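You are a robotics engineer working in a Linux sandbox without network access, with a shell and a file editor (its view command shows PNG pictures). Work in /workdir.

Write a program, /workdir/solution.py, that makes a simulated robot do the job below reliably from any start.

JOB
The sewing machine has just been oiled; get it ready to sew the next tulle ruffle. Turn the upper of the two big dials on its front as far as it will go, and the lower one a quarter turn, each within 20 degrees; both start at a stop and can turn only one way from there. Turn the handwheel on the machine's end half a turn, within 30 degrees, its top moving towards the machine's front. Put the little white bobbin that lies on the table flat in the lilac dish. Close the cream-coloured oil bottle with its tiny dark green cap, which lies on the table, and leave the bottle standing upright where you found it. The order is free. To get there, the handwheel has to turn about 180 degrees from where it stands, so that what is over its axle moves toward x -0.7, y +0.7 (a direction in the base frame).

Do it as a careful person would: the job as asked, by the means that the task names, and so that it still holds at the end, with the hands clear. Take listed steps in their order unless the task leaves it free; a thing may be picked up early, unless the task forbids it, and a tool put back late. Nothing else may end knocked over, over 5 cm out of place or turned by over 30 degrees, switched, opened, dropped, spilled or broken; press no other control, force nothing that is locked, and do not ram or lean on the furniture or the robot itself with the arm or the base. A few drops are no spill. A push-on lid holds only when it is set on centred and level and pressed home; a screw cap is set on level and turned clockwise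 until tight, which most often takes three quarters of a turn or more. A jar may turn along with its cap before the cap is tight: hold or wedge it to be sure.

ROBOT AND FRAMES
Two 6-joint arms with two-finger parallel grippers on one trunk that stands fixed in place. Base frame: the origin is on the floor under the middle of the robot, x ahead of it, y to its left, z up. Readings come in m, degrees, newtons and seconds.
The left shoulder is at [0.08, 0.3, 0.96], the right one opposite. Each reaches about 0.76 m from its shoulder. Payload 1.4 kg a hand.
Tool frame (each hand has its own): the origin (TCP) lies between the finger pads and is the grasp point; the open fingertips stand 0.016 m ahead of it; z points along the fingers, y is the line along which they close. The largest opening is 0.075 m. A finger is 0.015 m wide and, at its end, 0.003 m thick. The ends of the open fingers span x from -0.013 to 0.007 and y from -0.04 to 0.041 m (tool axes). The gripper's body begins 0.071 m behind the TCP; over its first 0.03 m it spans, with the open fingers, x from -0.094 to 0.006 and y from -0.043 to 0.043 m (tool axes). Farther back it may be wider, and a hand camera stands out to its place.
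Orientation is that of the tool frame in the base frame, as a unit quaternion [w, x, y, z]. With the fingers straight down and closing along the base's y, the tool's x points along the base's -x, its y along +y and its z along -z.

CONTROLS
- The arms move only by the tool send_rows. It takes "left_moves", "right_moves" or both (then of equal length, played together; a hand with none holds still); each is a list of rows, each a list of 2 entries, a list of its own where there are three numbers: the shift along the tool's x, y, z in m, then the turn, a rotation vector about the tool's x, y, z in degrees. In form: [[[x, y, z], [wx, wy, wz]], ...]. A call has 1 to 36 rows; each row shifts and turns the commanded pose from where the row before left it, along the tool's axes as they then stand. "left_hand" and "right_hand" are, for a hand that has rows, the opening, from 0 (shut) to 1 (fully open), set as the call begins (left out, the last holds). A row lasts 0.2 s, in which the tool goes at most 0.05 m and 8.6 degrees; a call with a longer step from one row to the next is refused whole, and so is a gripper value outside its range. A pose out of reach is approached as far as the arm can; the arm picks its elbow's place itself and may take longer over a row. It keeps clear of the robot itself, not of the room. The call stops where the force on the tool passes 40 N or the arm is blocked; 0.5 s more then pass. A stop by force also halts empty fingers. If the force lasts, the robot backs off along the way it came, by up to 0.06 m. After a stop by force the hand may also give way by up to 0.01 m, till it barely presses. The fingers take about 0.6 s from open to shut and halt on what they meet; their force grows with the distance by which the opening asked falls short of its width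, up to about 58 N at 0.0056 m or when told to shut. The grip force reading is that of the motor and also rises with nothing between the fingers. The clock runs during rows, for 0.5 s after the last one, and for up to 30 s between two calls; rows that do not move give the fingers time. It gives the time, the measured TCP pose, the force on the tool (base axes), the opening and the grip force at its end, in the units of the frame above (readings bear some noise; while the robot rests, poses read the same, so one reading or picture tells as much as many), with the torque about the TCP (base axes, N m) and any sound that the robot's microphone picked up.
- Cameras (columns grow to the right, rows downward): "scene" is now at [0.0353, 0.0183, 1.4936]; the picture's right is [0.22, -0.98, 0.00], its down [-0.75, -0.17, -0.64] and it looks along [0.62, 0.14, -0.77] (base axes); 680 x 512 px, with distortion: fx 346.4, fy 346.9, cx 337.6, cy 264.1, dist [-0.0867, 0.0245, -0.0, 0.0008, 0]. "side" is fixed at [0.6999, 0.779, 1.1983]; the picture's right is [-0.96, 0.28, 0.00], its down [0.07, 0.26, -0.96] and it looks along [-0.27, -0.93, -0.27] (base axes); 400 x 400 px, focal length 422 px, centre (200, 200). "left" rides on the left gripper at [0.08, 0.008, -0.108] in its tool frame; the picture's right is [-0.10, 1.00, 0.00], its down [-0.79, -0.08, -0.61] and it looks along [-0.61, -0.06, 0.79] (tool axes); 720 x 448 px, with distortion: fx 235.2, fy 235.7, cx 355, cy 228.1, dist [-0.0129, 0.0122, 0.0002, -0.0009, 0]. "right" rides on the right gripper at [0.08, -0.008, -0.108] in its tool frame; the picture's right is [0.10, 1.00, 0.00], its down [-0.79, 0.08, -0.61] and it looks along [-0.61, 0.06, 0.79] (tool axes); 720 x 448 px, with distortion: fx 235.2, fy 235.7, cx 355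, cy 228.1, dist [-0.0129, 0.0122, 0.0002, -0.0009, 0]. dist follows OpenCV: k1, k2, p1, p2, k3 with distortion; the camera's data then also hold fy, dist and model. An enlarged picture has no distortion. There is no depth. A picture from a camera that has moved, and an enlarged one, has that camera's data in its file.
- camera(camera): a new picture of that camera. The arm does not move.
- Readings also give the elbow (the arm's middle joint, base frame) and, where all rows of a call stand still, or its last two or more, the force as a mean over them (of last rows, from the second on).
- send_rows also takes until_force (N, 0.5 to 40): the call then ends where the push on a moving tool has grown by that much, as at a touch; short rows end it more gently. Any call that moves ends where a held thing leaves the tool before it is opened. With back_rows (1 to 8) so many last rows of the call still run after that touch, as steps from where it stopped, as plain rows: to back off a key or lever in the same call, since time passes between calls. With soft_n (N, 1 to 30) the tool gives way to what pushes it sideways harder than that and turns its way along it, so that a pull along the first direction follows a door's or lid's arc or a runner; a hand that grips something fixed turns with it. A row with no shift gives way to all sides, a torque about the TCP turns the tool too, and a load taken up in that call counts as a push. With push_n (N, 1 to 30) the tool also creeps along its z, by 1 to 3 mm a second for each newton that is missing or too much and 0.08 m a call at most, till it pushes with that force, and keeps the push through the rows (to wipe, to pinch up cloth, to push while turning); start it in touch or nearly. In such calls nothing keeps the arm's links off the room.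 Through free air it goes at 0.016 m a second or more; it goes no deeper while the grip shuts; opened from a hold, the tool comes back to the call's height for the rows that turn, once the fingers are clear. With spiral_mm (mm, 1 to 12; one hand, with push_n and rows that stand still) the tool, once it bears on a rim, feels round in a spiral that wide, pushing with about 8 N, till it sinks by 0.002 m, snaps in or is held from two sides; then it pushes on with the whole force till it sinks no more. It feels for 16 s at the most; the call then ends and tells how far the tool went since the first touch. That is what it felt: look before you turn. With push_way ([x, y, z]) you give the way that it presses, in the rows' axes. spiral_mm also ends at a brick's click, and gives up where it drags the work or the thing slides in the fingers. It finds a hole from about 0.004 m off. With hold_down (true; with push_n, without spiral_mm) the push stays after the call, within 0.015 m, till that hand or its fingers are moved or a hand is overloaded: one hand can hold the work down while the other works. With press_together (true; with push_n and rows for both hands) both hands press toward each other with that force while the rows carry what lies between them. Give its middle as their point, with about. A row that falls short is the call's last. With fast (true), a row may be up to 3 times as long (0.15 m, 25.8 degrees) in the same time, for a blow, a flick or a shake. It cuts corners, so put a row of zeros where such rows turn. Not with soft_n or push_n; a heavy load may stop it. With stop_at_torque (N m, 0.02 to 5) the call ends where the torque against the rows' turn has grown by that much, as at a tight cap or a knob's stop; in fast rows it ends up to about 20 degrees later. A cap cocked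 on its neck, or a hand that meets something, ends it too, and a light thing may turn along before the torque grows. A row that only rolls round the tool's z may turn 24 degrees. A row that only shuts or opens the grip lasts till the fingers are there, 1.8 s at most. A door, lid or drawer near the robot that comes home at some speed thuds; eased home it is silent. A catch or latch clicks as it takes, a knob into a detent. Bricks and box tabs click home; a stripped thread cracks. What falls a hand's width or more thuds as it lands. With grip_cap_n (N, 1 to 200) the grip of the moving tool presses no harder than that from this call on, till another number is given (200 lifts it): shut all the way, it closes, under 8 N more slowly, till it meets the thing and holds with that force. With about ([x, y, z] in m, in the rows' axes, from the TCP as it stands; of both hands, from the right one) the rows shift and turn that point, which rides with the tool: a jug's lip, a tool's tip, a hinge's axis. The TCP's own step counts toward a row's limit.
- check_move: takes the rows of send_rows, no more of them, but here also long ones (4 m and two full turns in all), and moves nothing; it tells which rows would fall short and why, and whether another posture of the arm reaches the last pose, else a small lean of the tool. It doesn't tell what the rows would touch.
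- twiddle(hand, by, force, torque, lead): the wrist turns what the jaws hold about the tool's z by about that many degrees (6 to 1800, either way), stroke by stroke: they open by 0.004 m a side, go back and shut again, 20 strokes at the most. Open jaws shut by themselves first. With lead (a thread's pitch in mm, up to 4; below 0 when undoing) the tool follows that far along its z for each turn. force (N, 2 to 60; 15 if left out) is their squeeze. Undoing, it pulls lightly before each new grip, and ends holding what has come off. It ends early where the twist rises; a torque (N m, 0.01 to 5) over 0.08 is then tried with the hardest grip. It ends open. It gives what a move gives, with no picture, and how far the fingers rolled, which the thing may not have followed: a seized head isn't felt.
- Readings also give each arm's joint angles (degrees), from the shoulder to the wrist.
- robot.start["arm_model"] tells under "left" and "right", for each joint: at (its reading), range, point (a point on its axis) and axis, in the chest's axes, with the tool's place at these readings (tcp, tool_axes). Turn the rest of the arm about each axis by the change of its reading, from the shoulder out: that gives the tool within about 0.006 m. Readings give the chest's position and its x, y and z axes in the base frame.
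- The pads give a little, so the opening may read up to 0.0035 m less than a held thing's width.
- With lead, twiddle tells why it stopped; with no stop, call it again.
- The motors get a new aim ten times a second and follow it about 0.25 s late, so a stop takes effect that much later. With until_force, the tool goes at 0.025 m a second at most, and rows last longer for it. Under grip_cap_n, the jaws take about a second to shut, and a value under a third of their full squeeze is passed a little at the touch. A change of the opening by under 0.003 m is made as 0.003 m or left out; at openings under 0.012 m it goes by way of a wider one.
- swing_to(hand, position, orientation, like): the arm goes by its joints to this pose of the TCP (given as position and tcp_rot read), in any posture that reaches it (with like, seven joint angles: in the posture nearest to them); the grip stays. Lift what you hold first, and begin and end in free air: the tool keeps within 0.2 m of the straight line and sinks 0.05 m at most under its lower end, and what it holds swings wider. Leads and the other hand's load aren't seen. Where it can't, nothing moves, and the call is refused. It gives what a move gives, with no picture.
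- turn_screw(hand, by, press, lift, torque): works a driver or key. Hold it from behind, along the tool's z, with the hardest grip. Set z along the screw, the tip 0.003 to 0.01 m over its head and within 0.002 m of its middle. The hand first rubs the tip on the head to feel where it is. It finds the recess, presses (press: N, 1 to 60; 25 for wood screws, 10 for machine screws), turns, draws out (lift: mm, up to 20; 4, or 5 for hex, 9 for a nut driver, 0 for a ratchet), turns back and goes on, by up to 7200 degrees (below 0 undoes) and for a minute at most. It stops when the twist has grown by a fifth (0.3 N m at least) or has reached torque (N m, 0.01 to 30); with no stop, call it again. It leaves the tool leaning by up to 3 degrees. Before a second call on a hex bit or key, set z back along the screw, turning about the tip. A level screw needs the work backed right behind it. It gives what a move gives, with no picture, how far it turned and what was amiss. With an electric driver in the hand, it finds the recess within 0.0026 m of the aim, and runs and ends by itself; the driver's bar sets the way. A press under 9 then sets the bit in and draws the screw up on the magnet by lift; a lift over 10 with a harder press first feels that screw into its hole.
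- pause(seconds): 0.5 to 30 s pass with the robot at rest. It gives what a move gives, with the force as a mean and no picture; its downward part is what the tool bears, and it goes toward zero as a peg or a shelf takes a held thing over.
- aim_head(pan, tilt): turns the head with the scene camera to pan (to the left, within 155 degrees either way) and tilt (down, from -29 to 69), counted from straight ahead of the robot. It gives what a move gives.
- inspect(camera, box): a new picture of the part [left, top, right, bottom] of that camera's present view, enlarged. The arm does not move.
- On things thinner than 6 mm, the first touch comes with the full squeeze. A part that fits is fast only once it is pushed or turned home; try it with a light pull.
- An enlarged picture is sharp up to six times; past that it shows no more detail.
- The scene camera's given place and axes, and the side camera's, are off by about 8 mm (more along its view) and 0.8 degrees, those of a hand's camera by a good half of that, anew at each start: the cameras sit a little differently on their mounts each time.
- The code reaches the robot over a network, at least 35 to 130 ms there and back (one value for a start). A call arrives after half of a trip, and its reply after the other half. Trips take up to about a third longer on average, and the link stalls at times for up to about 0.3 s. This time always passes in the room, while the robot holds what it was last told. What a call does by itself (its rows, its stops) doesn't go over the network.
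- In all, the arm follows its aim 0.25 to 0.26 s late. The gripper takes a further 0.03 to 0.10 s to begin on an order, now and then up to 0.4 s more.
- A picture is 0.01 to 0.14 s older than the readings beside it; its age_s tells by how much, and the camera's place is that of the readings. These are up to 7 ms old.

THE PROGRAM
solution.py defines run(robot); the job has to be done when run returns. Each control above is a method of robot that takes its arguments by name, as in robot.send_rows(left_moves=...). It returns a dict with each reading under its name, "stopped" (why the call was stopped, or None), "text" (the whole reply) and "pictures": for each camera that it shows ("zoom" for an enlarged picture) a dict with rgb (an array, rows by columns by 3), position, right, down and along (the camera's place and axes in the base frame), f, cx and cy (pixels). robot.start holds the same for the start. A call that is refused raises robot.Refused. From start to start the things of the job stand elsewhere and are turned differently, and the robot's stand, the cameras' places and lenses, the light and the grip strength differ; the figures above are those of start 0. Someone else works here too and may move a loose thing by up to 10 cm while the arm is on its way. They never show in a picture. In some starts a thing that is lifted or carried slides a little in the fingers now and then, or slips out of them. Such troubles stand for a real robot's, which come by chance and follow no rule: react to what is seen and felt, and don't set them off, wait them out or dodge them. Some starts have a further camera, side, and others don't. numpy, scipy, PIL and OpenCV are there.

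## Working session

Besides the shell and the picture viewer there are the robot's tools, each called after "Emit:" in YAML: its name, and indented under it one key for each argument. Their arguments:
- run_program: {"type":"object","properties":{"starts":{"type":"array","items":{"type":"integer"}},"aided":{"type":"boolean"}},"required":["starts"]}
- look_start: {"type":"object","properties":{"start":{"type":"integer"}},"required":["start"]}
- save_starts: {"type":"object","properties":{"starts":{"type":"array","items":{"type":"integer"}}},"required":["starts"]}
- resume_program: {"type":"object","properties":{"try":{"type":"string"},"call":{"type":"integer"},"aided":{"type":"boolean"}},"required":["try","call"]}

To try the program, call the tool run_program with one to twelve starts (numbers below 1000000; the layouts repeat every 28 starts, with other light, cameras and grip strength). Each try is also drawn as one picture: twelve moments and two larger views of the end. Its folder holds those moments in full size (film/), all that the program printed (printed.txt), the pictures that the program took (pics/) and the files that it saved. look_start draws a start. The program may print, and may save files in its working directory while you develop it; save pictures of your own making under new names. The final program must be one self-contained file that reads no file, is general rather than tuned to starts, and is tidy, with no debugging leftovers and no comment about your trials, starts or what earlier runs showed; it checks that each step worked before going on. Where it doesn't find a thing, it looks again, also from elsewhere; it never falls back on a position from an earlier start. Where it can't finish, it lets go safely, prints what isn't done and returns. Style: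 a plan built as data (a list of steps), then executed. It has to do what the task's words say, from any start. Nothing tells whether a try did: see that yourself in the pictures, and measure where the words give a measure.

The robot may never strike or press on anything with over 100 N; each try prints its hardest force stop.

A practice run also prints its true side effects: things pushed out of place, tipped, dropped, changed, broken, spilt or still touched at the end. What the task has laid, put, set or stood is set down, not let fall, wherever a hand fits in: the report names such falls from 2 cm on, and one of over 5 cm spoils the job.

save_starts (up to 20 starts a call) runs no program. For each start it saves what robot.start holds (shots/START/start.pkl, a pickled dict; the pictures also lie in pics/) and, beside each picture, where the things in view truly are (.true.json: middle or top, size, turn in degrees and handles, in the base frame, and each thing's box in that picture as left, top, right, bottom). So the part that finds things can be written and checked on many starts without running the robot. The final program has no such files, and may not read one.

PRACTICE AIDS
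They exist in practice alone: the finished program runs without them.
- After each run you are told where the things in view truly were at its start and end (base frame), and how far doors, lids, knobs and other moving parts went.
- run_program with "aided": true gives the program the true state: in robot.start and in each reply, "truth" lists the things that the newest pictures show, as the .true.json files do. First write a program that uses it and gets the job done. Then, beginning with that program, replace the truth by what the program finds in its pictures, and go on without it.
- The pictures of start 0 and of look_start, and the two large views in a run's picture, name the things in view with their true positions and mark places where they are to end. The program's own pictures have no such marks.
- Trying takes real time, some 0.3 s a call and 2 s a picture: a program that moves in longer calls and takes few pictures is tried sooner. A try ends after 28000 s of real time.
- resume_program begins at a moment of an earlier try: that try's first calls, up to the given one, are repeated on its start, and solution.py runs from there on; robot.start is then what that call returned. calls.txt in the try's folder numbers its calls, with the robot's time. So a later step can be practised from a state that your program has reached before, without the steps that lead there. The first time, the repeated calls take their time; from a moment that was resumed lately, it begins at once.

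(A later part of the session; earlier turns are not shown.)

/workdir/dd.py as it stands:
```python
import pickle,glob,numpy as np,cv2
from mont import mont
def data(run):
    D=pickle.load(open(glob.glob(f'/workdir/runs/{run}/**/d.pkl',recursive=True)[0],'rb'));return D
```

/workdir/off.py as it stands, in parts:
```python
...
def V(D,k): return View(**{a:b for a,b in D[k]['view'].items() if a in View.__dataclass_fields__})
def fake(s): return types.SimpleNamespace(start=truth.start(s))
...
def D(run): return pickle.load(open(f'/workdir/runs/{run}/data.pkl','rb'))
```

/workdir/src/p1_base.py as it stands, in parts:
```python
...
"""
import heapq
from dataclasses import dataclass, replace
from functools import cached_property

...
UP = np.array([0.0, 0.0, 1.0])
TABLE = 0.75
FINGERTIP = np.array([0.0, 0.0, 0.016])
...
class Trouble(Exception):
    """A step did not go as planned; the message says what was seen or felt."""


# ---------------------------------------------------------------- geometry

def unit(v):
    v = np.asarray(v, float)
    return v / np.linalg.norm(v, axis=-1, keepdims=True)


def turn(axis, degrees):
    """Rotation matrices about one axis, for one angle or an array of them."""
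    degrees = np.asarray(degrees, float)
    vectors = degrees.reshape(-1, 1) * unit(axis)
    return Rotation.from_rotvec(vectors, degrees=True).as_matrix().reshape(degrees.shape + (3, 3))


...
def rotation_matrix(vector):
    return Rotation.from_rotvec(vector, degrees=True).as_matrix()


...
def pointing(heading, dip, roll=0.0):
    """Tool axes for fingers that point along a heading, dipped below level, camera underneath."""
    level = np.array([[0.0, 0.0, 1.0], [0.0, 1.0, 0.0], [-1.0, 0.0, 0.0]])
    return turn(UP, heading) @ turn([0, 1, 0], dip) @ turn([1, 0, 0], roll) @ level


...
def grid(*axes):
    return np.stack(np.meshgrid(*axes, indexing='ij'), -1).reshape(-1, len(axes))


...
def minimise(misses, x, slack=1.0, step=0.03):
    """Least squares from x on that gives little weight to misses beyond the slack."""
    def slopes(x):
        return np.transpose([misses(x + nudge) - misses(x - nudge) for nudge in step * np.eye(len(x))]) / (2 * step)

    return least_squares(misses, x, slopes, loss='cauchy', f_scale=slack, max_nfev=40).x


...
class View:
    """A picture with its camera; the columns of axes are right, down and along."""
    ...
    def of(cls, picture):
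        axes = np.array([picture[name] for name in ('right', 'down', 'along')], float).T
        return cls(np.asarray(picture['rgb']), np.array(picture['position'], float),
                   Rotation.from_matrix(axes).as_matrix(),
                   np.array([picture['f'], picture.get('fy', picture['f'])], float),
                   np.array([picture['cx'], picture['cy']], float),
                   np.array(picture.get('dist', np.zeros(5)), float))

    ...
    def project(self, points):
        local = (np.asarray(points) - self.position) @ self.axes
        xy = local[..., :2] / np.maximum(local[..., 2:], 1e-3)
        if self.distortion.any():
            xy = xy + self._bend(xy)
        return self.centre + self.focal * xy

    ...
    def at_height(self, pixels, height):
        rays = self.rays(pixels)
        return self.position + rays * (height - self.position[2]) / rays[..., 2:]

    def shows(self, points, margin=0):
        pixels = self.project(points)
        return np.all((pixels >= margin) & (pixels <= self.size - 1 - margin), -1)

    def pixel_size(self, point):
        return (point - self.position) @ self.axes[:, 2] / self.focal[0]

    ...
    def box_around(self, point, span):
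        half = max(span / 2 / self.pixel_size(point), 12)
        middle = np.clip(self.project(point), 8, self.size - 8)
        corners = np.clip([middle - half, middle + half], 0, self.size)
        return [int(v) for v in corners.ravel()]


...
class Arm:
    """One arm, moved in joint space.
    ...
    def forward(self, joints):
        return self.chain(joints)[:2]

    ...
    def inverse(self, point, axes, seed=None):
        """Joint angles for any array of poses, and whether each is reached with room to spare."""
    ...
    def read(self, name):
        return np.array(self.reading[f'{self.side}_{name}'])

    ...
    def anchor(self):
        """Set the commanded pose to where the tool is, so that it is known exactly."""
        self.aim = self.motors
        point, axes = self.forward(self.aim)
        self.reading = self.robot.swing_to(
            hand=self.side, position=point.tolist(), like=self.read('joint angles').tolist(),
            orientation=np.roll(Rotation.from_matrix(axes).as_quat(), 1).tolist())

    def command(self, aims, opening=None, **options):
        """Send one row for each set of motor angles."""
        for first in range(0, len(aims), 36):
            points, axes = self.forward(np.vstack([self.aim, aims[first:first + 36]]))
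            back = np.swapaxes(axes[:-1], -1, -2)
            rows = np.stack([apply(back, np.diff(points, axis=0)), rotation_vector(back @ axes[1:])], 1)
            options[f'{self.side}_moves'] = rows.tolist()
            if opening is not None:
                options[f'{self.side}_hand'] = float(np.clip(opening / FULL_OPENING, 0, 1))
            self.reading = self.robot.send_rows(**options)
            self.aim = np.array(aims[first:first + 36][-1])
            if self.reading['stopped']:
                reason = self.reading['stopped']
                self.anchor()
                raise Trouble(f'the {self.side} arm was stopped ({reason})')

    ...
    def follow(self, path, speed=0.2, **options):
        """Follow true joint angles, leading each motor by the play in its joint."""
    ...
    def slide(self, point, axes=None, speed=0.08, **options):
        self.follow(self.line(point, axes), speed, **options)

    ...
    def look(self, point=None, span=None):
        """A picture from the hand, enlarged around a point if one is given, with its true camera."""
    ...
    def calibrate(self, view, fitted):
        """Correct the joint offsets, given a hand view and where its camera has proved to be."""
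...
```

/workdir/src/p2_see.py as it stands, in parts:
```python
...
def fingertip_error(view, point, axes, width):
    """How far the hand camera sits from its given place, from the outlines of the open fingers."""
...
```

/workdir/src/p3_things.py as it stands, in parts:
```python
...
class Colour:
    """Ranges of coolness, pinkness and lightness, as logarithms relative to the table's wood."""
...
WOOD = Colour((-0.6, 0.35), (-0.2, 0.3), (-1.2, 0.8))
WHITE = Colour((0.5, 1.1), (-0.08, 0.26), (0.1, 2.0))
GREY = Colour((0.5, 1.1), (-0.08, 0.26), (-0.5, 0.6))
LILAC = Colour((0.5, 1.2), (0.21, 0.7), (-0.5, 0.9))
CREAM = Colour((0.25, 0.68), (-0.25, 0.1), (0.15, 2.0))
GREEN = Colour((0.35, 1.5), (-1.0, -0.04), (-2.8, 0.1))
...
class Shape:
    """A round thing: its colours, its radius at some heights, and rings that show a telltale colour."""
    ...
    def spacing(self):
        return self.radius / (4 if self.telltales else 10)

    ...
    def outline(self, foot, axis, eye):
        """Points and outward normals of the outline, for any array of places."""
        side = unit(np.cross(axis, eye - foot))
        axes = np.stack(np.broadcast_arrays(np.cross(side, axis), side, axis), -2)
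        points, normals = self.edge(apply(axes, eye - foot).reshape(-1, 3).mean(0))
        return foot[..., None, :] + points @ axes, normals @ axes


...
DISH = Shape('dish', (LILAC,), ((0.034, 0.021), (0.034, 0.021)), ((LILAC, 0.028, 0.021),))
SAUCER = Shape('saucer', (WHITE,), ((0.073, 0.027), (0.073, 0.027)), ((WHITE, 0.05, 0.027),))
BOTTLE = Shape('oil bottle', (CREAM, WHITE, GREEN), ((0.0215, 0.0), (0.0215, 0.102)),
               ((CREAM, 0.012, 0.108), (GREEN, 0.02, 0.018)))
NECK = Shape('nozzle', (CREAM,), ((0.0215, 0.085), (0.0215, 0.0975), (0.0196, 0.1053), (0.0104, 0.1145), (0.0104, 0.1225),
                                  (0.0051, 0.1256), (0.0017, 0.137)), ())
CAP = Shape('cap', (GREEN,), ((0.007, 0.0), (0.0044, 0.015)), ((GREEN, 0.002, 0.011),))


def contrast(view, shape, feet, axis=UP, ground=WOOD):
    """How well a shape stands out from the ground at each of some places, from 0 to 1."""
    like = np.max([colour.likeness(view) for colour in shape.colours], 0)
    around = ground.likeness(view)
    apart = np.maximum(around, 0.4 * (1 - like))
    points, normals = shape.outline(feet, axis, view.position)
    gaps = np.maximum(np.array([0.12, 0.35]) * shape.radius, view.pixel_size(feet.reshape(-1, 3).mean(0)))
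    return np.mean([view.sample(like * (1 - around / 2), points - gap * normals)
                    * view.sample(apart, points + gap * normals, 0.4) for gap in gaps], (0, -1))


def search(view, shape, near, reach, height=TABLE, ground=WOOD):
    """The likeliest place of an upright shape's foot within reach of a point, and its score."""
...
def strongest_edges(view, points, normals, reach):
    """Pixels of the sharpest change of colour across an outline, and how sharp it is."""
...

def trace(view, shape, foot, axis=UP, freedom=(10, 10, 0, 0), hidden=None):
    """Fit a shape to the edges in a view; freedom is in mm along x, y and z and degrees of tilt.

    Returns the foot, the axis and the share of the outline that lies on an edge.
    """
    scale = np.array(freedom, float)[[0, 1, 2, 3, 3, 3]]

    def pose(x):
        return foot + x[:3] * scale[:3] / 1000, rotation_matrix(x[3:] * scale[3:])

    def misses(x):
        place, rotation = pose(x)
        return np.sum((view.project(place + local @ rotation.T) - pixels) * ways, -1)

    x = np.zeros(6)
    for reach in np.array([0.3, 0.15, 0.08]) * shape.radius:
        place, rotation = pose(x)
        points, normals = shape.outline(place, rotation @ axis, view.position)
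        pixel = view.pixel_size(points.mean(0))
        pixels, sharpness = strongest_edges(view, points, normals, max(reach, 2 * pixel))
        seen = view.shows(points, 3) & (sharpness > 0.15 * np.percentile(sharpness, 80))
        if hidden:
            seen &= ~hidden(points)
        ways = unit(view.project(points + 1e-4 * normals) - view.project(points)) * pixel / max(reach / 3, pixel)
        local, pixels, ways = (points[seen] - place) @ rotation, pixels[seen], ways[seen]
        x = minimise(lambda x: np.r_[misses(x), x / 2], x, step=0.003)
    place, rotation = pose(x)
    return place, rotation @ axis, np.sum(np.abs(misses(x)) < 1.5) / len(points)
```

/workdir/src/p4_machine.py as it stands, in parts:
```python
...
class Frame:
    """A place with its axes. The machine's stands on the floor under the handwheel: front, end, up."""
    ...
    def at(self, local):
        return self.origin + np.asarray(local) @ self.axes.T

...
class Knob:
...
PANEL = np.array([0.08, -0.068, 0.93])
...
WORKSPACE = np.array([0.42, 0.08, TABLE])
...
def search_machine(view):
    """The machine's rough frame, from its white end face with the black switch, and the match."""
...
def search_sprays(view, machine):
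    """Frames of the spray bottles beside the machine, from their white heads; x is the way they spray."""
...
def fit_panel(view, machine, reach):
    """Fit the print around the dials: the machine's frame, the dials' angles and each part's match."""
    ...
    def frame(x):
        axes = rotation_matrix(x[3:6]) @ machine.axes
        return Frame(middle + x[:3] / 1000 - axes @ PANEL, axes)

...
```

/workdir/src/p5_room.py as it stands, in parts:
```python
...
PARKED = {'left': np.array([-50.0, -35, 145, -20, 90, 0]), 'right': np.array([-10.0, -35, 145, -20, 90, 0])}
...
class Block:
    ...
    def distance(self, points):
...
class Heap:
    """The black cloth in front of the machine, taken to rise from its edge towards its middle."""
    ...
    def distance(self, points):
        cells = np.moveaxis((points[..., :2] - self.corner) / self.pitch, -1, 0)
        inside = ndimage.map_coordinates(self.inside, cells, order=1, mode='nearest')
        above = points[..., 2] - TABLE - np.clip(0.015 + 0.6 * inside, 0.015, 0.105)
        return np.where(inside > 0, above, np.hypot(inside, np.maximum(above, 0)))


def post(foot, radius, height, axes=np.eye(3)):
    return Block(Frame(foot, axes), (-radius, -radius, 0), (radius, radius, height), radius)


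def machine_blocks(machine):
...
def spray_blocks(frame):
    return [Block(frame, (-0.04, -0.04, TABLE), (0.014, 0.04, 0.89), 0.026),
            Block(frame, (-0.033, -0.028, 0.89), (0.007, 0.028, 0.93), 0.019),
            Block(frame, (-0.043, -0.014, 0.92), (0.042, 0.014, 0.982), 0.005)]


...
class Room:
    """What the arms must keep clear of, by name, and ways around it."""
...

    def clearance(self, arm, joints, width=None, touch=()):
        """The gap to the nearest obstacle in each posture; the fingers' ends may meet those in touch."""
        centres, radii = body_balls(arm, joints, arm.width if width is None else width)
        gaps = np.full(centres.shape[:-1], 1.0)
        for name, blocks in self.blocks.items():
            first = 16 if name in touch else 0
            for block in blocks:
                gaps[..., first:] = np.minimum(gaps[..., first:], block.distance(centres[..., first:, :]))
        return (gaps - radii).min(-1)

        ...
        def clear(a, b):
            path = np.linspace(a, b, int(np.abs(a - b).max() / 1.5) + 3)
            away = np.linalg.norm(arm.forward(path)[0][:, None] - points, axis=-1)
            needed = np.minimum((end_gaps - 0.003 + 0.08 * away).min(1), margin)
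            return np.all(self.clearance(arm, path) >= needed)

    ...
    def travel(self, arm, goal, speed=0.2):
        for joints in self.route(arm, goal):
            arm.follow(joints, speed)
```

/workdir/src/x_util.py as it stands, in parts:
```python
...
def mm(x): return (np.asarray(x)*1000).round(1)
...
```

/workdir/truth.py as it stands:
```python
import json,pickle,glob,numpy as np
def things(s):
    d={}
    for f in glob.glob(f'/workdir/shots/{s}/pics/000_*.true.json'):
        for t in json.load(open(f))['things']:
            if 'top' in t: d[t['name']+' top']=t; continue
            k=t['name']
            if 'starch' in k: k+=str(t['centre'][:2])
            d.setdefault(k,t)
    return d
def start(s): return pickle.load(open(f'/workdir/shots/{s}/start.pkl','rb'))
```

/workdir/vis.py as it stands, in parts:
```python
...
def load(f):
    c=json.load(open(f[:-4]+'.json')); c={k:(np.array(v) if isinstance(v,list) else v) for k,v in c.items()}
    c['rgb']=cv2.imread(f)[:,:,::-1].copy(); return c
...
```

View /tmp/m.png

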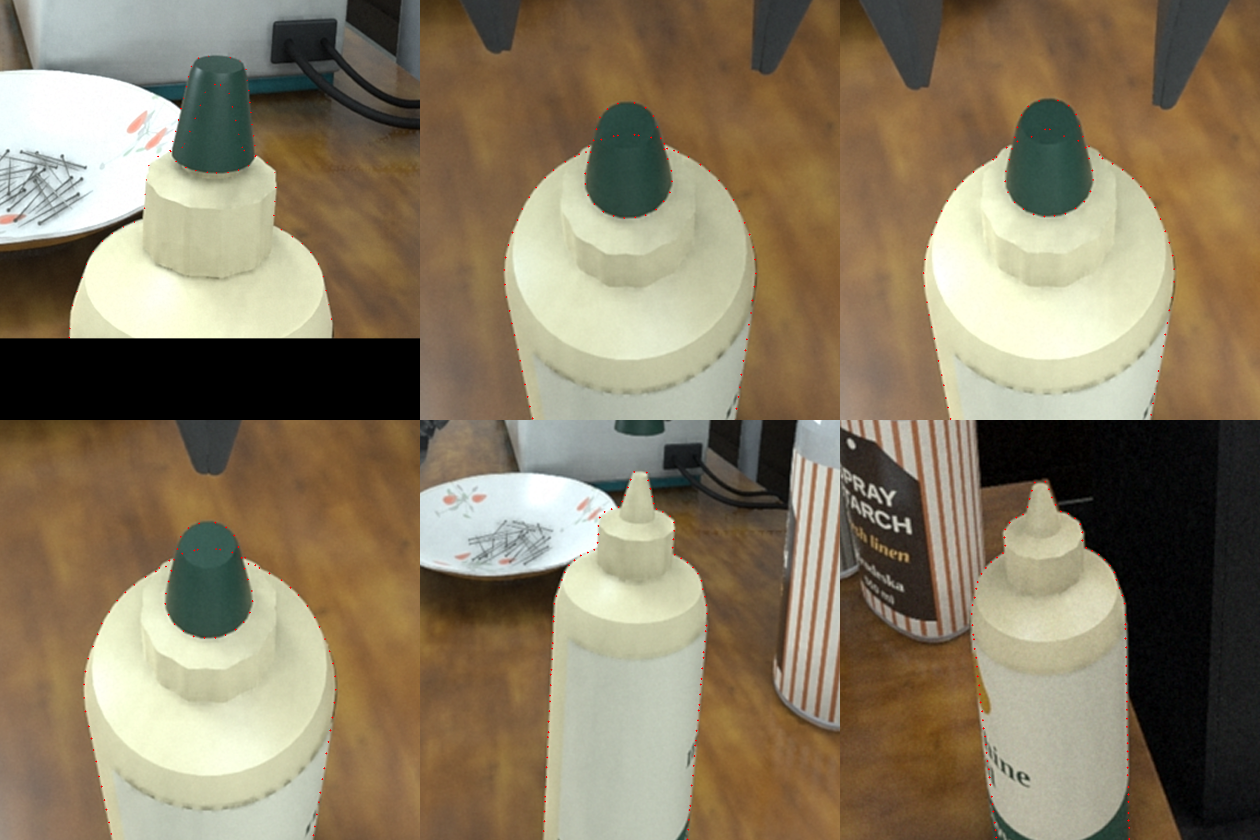

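```bash
cd /workdir && python - <<'E'
s=open('src/p3_things.py').read()
a=s.index("BOTTLE = Shape");b=s.index("CAP = Shape")
s=s[:a]+'''BOTTLE = Shape('oil bottle', (CREAM, WHITE, GREEN),
               ((0.0215, 0.0), (0.0215, 0.0982), (0.0196, 0.1053), (0.0105, 0.1121), (0.0105, 0.1225), (0.0051, 0.1256), (0.0017, 0.137)),
               ((CREAM, 0.012, 0.108), (GREEN, 0.02, 0.018)))
'''+s[b:]
s=s.replace("self.radius / (4 if self.telltales else 10)","self.radius / 6")
open('src/p3_things.py','w').write(s)
E
cat > t34.py <<'E'
exec(open('off.py').read())
def mk(x): return Shape('c',(GREEN,),((x[0]/1e3,0),(x[1]/1e3,x[3]*.75/1e3),(x[2]/1e3,x[3]/1e3)),CAP.telltales)
E=[]
for r,ks in(('017_start0',('off','pre0','pre1','pre2','low')),('019_start0',('top','top2','after'))):
  d=D(r)
  for k in ks:
    v=V(d,k);on=k in('off','top','top2','after');n=np.array([.481,-.1452,.882] if on else [.668,-.0967,.75])
    c,sc=search(v,CAP,n,.03,n[2],CREAM if on else WOOD);c,_,_=trace(v,CAP,c,UP,(10,10,0,0))
    for i in range(2): c,ax,sh2=trace(v,CAP,c,UP,(10,10,10,0))
    b=None
    if on:
        s=unit(c-v.position);b=c-.1265*UP-.004*s;z=c[2]
        for i in range(3): b,_,sh=trace(v,BOTTLE,b,UP,(10,10,10,0),lambda p:p[:,2]>z-.003)
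    P,N=CAP.outline(c,UP,v.position);px,sharp=strongest_edges(v,P,N,.0007);E.append((k,v,c,b,px[sharp>.3*np.median(sharp)]))
def res(x,sep=False):
    S=mk(x[:4]);object.__setattr__(S,'_s',1);o=[]
    for i,(k,v,c,b,px) in enumerate(E):
        f=c+x[4+3*i:7+3*i]/1e3;Shape.spacing=.0002;P,N=S.outline(f,UP,v.position);U=v.project(P);W=unit(v.project(P+1e-4*N)-U)
        j=np.linalg.norm(px[:,None]-U,axis=-1).argmin(1);o.append(np.sum((px-U[j])*W[j],-1)*v.pixel_size(c)*1e3/.05)
        if b is not None: o.append((f-b)[:2]*1e3/.3)
    return np.concatenate(o)
x=minimise(res,np.r_[7,5.2,4.4,15,np.zeros(3*len(E))],step=.02);print(x[:4].round(2),np.std(res(x)))
for i,(k,v,c,b,px) in enumerate(E): print(k,x[4+3*i:7+3*i].round(1),None if b is None else mm(c-b)+x[4+3*i:7+3*i].round(1),mm(c[2])+x[6+3*i].round(1))
E
python t34.py
```

```text
[ 6.89  5.05  4.09 15.52] 1.6922150268181941
off [ 1.   0.5 -0.6] [  4.    1.9 123.9] 878.6999999999999
pre0 [ 0.4 -0.1 -0.4] None 748.4
pre1 [ 0.5 -0.2 -0.4] None 750.0
pre2 [ 0.3 -0.1 -0.2] None 750.1999999999999
low [-0.1  0.  -0. ] None 750.6
top [-0.7 -0.4  1.3] [  3.2   1.5 120.7] 878.1999999999999
top2 [-0.6 -0.3  1. ] [  3.    1.4 121.2] 879.5
after [-0.7 -0.3  1.1] [  2.6   1.3 119.9] 877.2
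```

```bash
cd /workdir && sed -i "s/((0.007, 0.0), (0.0044, 0.015))/((0.0067, 0.0), (0.0049, 0.0113), (0.004, 0.015))/" src/p3_things.py && cat > t35.py <<'E'
exec(open('off.py').read())
L=pickle.load(open('runs/017_start0/log.pkl','rb'));A=Arm(fake(0),'right')
for i,(s,a0,m0,aims,m1,F) in enumerate(L):
    if s=='right' and i>6: print(i,len(aims),'aim',mm(A.forward(aims[-1])[0]),'got-aim',mm(A.forward(m1)[0]-A.forward(aims[-1])[0]),'lead',(aims[-1]-m1).round(2),'j3',m1[2].round(0))
E
python t35.py | sed -n 1,26p; grep -n "turned\| in \| grip" runs/016_start5/printed.txt | cut -c1-150 | tail -12
```

```text
8: in [-2.5 -5.1  1.1] [-9.8  6.5 -1.1] [(' length dial', 0.0), ('pattern dial', 0.0), ('handwheel', 68.3)]
9: grip 0.0738 [-2.4 -5.4  1.1] [-1.1 -1.7  1.1]
10: turned 70.0 68.1 0.0738 [-7.8  3.8  1.1] [ 0.38 -0.22  0.1 ] [(' length dial', 0.0), ('pattern dial', 0.0), ('handwheel', 136.4)]
13: in [-2.4 -5.2  0. ] [-9.1  6.2 -2.4] [(' length dial', 0.0), ('pattern dial', 0.0), ('handwheel', 145.4)]
14: grip 0.0735 [-2.2 -5.8  0.4] [-4.1  0.9 -0.5]
15: turned 48.76116366822765 48.1 0.0732 [ 2.8 -0.9  3.5] [ 0.15 -0.01 -0.16] [(' length dial', 0.0), ('pattern dial', 0.0), ('handwheel', 192.7)]
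19: in [ 0.1 -0.  -7.1] [-13.2   4.5   4. ] [(' length dial', 0.0), ('pattern dial', 0.0), ('handwheel', 194.8)]
20: grip 0.0074 [ 1.1  0.7 -5.6] [-11.6   3.4   4.1]
21: turned 90.0 90.7 0.0074 [-9.5  3.   0.9] [ 0.04 -0.15  0.02] [(' length dial', 0.0), ('pattern dial', 90.1), ('handwheel', 194.8)]
24: in [-0.2  1.7 -1.7] [-4.3  2.   2.1] [(' length dial', 0.0), ('pattern dial', 88.8), ('handwheel', 194.8)]
25: grip 0.0561 [-2.4 -4.6 -1.3] [-3.8  0.9  1.9]
26:TROUBLE the left arm was stopped (stopped in row 31 (left hand): the force on the tool passed its limit at 40 N (the readings are from after the stTraceback (most recent call last):
  File "/workdir/t35.py", line 2, in <module>
    L=pickle.load(open('runs/017_start0/log.pkl','rb'));A=Arm(fake(0),'right')
                  ~~~~^^^^^^^^^^^^^^^^^^^^^^^^^^^^^^^^
FileNotFoundError: [Errno 2] No such file or directory: 'runs/017_start0/log.pkl'
```

```bash
cd /workdir && cat truth.py mont.py; sed -n 1,60p t19.py | cut -c1-220; ls runs/011_start0/pics | head -20; python - <<'E'
exec(open('off.py').read())
for s in 'left','right':
    A=Arm(fake(0),s);print(A.forward(PARKED[s]),A.limits.T)
E
```

```text
import json,pickle,glob,numpy as np
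def things(s):
    d={}
    for f in glob.glob(f'/workdir/shots/{s}/pics/000_*.true.json'):
        for t in json.load(open(f))['things']:
            if 'top' in t: d[t['name']+' top']=t; continue
            k=t['name']
            if 'starch' in k: k+=str(t['centre'][:2])
            d.setdefault(k,t)
    return d
def start(s): return pickle.load(open(f'/workdir/shots/{s}/start.pkl','rb'))
import sys
from PIL import Image, ImageDraw
def mont(files,out,cols=3,scale=1.0,label=True):
    ims=[Image.open(f).convert('RGB') if isinstance(f,str) else Image.fromarray(f) for f in files]
    ims=[i.resize((int(i.width*scale),int(i.height*scale)),Image.LANCZOS) for i in ims]
    w=max(i.width for i in ims);h=max(i.height for i in ims)
    W=Image.new('RGB',(w*cols,h*((len(ims)+cols-1)//cols)))
    for k,i in enumerate(ims):
        W.paste(i,((k%cols)*w,(k//cols)*h))
        if label and isinstance(files[k],str): ImageDraw.Draw(W).text(((k%cols)*w+3,(k//cols)*h+3),'/'.join(files[k].split('/')[-3:]),fill=(255,255,0))
    W.save(out)
if __name__=='__main__':
    mont(sys.argv[4:],sys.argv[1],int(sys.argv[2]),float(sys.argv[3]))
exec(open('off.py').read())
from mont import mont
ims=[]
for r,s in RUNS[:5]+[('015_start5',5)]:
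    v=pic(sorted(glob.glob(f'runs/{r}/pics/0*_scene.png'))[1]);M,_=search_machine(v);H=Heap(v,M)
    P=grid(*(a+H.pitch*np.arange(220) for a in H.corner),[.76])
    im=draw(v,P[np.abs(H.inside.ravel())<.006]);im=draw(v,P[np.abs(H.inside.ravel()-.1)<.003],(0,255,0),im);ims.append(im[40:380,:450])
mont(ims,'/tmp/m.png',3,1)
000_left.json
000_left.png
000_right.json
000_right.png
000_scene.json
000_scene.png
000_side.json
000_side.png
005_zoom.json
005_zoom.png
010_zoom.json
010_zoom.png
012_scene.json
012_scene.png
013_zoom.json
013_zoom.png
014_zoom.json
014_zoom.png
015_zoom.json
015_zoom.png
(array([0.2911, 0.5756, 1.1048]), array([[ 0.0001, -0.7661,  0.6427],
       [ 0.    ,  0.6427,  0.7661],
       [-1.    , -0.    ,  0.0001]])) [[-148.  -88.    2.  -88.    2. -118.]
 [ 173.  118.  175.   88.  178.  118.]]
(array([ 0.4141, -0.3623,  1.1046]), array([[-0.0001,  0.1736,  0.9848],
       [ 0.0001,  0.9848, -0.1736],
       [-1.    ,  0.    , -0.0001]])) [[-148.  -88.    2.  -88.    2. -118.]
 [ 173.  118.  175.   88.  178.  118.]]
```

```bash
cd /workdir && mkdir -p old && cp -r src old/src_a && python - <<'E'
def sub(path,*pairs):
    s=open(path).read()
    for a,b in pairs:
        assert s.count(a)==1,(path,a,s.count(a))
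        s=s.replace(a,b)
    open(path,'w').write(s)
sub('src/p1_base.py',
("import heapq\n","import heapq\nfrom contextlib import suppress\n"),
("""    \"\"\"A step did not go as planned; the message says what was seen or felt.\"\"\"
""","""    \"\"\"A step did not go as planned; the message says what was seen or felt.\"\"\"


class Stopped(Trouble):
    \"\"\"The robot ended a move early.\"\"\"
"""),
("raise Trouble(f'the {self.side} arm was stopped ({reason})')","raise Stopped(f'the {self.side} arm was stopped ({reason})')"))
sub('src/p3_things.py',
("GREY = Colour((0.5, 1.1), (-0.08, 0.26), (-0.5, 0.6))\n",""),
("freedom=(10, 10, 0, 0), hidden=None):","freedom=LEVEL, tilt=0.0, hidden=None):"),
("freedom is in mm along x, y and z and degrees of tilt.","it may shift by about the rows of freedom and tilt by some degrees."),
("    scale = np.array(freedom, float)[[0, 1, 2, 3, 3, 3]]\n\n",""),
("foot + x[:3] * scale[:3] / 1000, rotation_matrix(x[3:] * scale[3:])","foot + x[:3] @ freedom, rotation_matrix(x[3:] * tilt)"),
("        seen = view.shows(points, 3) & (sharpness > 0.15 * np.percentile(sharpness, 80))\n        if hidden:\n            seen &= ~hidden(points)\n",
 "        shown = view.shows(points, 3) & ~(hidden(points) if hidden else np.False_)\n        if shown.sum() < 10:\n            return foot, axis, 0.0\n        seen = shown & (sharpness >= 0.15 * np.percentile(sharpness[shown], 80))\n"),
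("np.sum(np.abs(misses(x)) < 1.5) / len(points)","np.sum(np.abs(misses(x)) < 1.5) / shown.sum()"),
("share of the outline that lies","share of the visible outline that lies"),
("\n\ndef contrast(","LEVEL, FREE = np.diag([0.01, 0.01, 0.0]), np.diag([0.01, 0.01, 0.01])\n\n\ndef contrast("))
sub('src/p5_room.py',
("""    def clearance(self""","""    def distance(self, points, skip=()):
        return np.min([block.distance(points) for name, blocks in self.blocks.items() if name not in skip
                       for block in blocks], 0)

    def clearance(self"""),
("""        gaps = np.full(centres.shape[:-1], 1.0)
        for name, blocks in self.blocks.items():
            first = 16 if name in touch else 0
            for block in blocks:
                gaps[..., first:] = np.minimum(gaps[..., first:], block.distance(centres[..., first:, :]))
""","""        gaps = np.concatenate([self.distance(centres[..., :16, :], touch), self.distance(centres[..., 16:, :])], -1)
"""))
E
cat > src/p6_bench.py <<'E'


# ---------------------------------------------------------------- the workbench

HEAD_POSES = [(5, 58), (15, 52), (-8, 52)]
TILES = grid([0.6, 0.3], [-0.12, 0.14, 0.38], [TABLE])
WOOD_VIEWS = {'left': [((0.42, 0.15, 0.95), -20, 60), ((0.36, 0.25, 0.95), 0, 60), ((0.46, 0.1, 0.97), -40, 70)],
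              'right': [((0.42, 0.08, 0.95), 40, 60), ((0.36, 0.15, 0.95), 60, 60), ((0.46, 0.0, 0.97), 20, 70)]}
LOOKOUTS = {'left': [((0.52, 0.05, 0.95), -45, 65), ((0.3, 0.25, 0.95), -10, 80), ((0.4, -0.05, 0.97), -60, 70)],
            'right': [((0.58, -0.12, 0.95), 15, 55), ((0.32, 0.0, 0.95), 50, 80), ((0.45, -0.2, 0.97), 10, 70)]}


class Bench:
    """The robot and what it has seen and done. The head camera's view of the table is the common frame."""

    def __init__(self, robot):
        self.robot, self.room = robot, Room()
        self.arms = [Arm(robot, side) for side in PARKED]
        self.wide = self.reference = self.machine = None
        self.places, self.registered = {}, set()
        self.first_angles, self.angles, self.stopped = {}, {}, set()
        self.cap_holds = False

    def glance(self, point=None, span=None):
        """A picture from the head, enlarged around a point if one is given."""
        if point is None:
            return View.of(self.robot.camera(camera='scene')['pictures']['scene'])
        return View.of(self.robot.inspect(camera='scene', box=self.wide.box_around(point, span))['pictures']['zoom'])

    def park(self):
        for arm in self.arms:
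            if np.abs(arm.joints - PARKED[arm.side]).max() > 10:
                self.room.travel(arm, PARKED[arm.side])

    def reachable(self, arm, points, axes, margin=0.015, width=None, touch=()):
        """Postures for an array of poses, and which of them are reached and clear."""
        joints, reached = arm.inverse(points, axes)
        return joints, reached & (self.room.clearance(arm, joints, width, touch) > margin)

    def visit(self, arm, points, axes):
        """Go to the first of some poses that is reached and clear."""
        joints, usable = self.reachable(arm, points, axes)
        if not usable.any():
            raise Trouble(f'the {arm.side} arm has no room to work')
        self.room.travel(arm, joints.reshape(-1, 6)[usable.argmax()])

    def tour(self, arm, stations):
        """Yield a hand's view from each of some stations that it can get to."""
        for point, heading, dip in stations:
            with suppress(Trouble):
                self.visit(arm, point + np.array([[0.0], [0.04]]) * UP, pointing(heading, dip))
                yield arm.look()

    def register(self, arm):
        """Calibrate an arm on the table's grain, unless that has been done."""
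        if arm.side in self.registered:
            return
        for view in self.tour(arm, WOOD_VIEWS[arm.side]):
            fitted = register(view, self.reference)
            if fitted:
                arm.calibrate(view, fitted)
                return self.registered.add(arm.side)
        raise Trouble(f'the {arm.side} camera does not recognise the table')

    def note(self, shape, foot):
        self.places[shape] = foot
        self.room.blocks[shape.name] = [post(foot, radius, height) for (radius, _), (_, height)
                                        in zip(shape.profile, shape.profile[1:])]

    def spot(self, shape, view, look):
        """Search a view for a thing on the table, confirm it in a closer picture and note its place."""
        foot, score = search(view, shape, WORKSPACE, 0.5)
        if score < 0.15:
            return False
        close = look(foot + shape.middle * UP, 0.04 + 3 * max(shape.radius, shape.middle))
        foot, score = search(close, shape, foot, 0.02)
        if score < 0.15:
            return False
        foot, _, share = trace(close, shape, foot)
        log('spot', shape.name, foot, score, share)
        if score + share < 1.15:
            return False
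        self.note(shape, foot)
        return True

    def spot_from_head(self, shape):
        areas = [(self.places[shape], 0.35)] if shape in self.places else []
        areas += [(WORKSPACE, 0.6)] + [(tile, 0.36) for tile in TILES]
        return any(self.spot(shape, self.glance(*area), self.glance) for area in areas)

    def find(self, shape):
        """The place of a thing on the table, as the head sees it or else one of the hands."""
        if self.spot_from_head(shape):
            return self.places[shape]
        for arm in self.arms:
            self.register(arm)
            found = any(self.spot(shape, view, arm.look) for view in self.tour(arm, LOOKOUTS[arm.side]))
            self.park()
            if found:
                return self.places[shape]
        raise Trouble(f'the {shape.name} is nowhere to be seen')

    def look_around(self):
        """Bring the loose obstacles up to date."""
        view = self.glance()
        self.room.blocks['sprays'] = [block for frame in search_sprays(view, self.machine) for block in spray_blocks(frame)]
        for shape in SAUCER, DISH, BOTTLE:
            if shape not in self.places or contrast(view, shape, self.places[shape]) < 0.3:
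                self.spot(shape, view, self.glance)


def clear_view(bench):
    """Fold both arms out of the head's view and measure where the hand cameras sit."""
    for arm in bench.arms:
        arm.anchor()
        arm.slide(arm.point + 0.08 * UP, speed=0.2)
        arm.follow(PARKED[arm.side])
        error = fingertip_error(arm.look(arm.point + arm.axes @ FINGERTIP, 0.11), arm.point, arm.axes, arm.width)
        log('mount', error)
        if error is not None:
            arm.mount_error = error


def survey(bench):
    """Measure the machine and the cloth before it."""
    for pan, tilt in HEAD_POSES:
        bench.robot.aim_head(pan=pan, tilt=tilt)
        bench.wide = bench.glance()
        rough, score = search_machine(bench.wide)
        if score > 0.1:
            view = bench.glance(rough.at([0.05, -0.03, 0.92]), 0.24)
            fitted, _, matches = fit_panel(view, rough, 0.012)
            log('machine', score, matches)
            if matches.min() > 0.6:
                break
    else:
        raise Trouble('the sewing machine is not recognised')
    axes = turn(UP, np.degrees(np.arctan2(fitted.axes[1, 0], fitted.axes[0, 0])))
    bench.machine = Frame(view.at_height(view.project(fitted.at(PANEL)), PANEL[2]) - axes @ PANEL, axes)
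    bench.reference = bench.glance(WORKSPACE, 0.55)
    bench.room.blocks.update(machine_blocks(bench.machine), cloth=[Heap(bench.wide, bench.machine)])
E
cat >> src/x_util.py <<'E'
def log(*a): print(*[np.round(x,3 if isinstance(x,float) else 4) if isinstance(x,(float,np.ndarray,np.floating)) else x for x in a])
E
cat t13.py t14.py | cut -c1-200 | head -40
```

```text
from off import *
for s in range(0,40,2):
    v=View.of(truth.start(s)['pictures']['scene']);M=Frame(np.array(truth.things(s)['handwheel']['pivot'])*[1,1,0],turn(UP,135));t=time.time()
    f,sc=search(v,SAUCER,WORKSPACE,.5);e=(f-M.at([.12,.078,0]))*[1,1,0]
    F=search_sprays(v,M)
    print(s,' '.join('(%d %d %d %.2f)'%(*(M.local(f.origin-e)[:2]*1000),np.degrees(np.arctan2(f.axes[1,0],f.axes[0,0])),q) for f,q in F[:5]),round(time.time()-t,1))
from off import *
ims=[]
for run,s in RUNS[:5:2]:
    D=data(run);v=V(D,'capz');T=truth.things(s)
    f,sc=search(v,CAP,np.array(T['oil bottle cap']['centre']),.05);err=(f-T['oil bottle cap']['centre'])*[1,1,0]
    for k,t in T.items():
        if 'spray bottle' in k:
            c=np.array(t['centre'])*[1,1,0]+err;ax=turn(UP,t['yaw']-90)
            g=grid(1.02-.0004*np.arange(450),.08-.0004*np.arange(350));P=c+np.c_[g[:,1],0*g[:,0],g[:,0]]@ax.T
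            im=v.sample(v.rgb,P).reshape(450,-1,3).astype(np.uint8).copy()
            for z in range(0,450,25): im[z,::3]=(255,255,0)
            for y in range(0,350,25): im[::3,y]=(255,255,0) if y!=200 else (255,0,0)
            ims.append(im);print(s,t['centre'],t['yaw'])
mont(ims,'pics/m.png',3,1.3)
```

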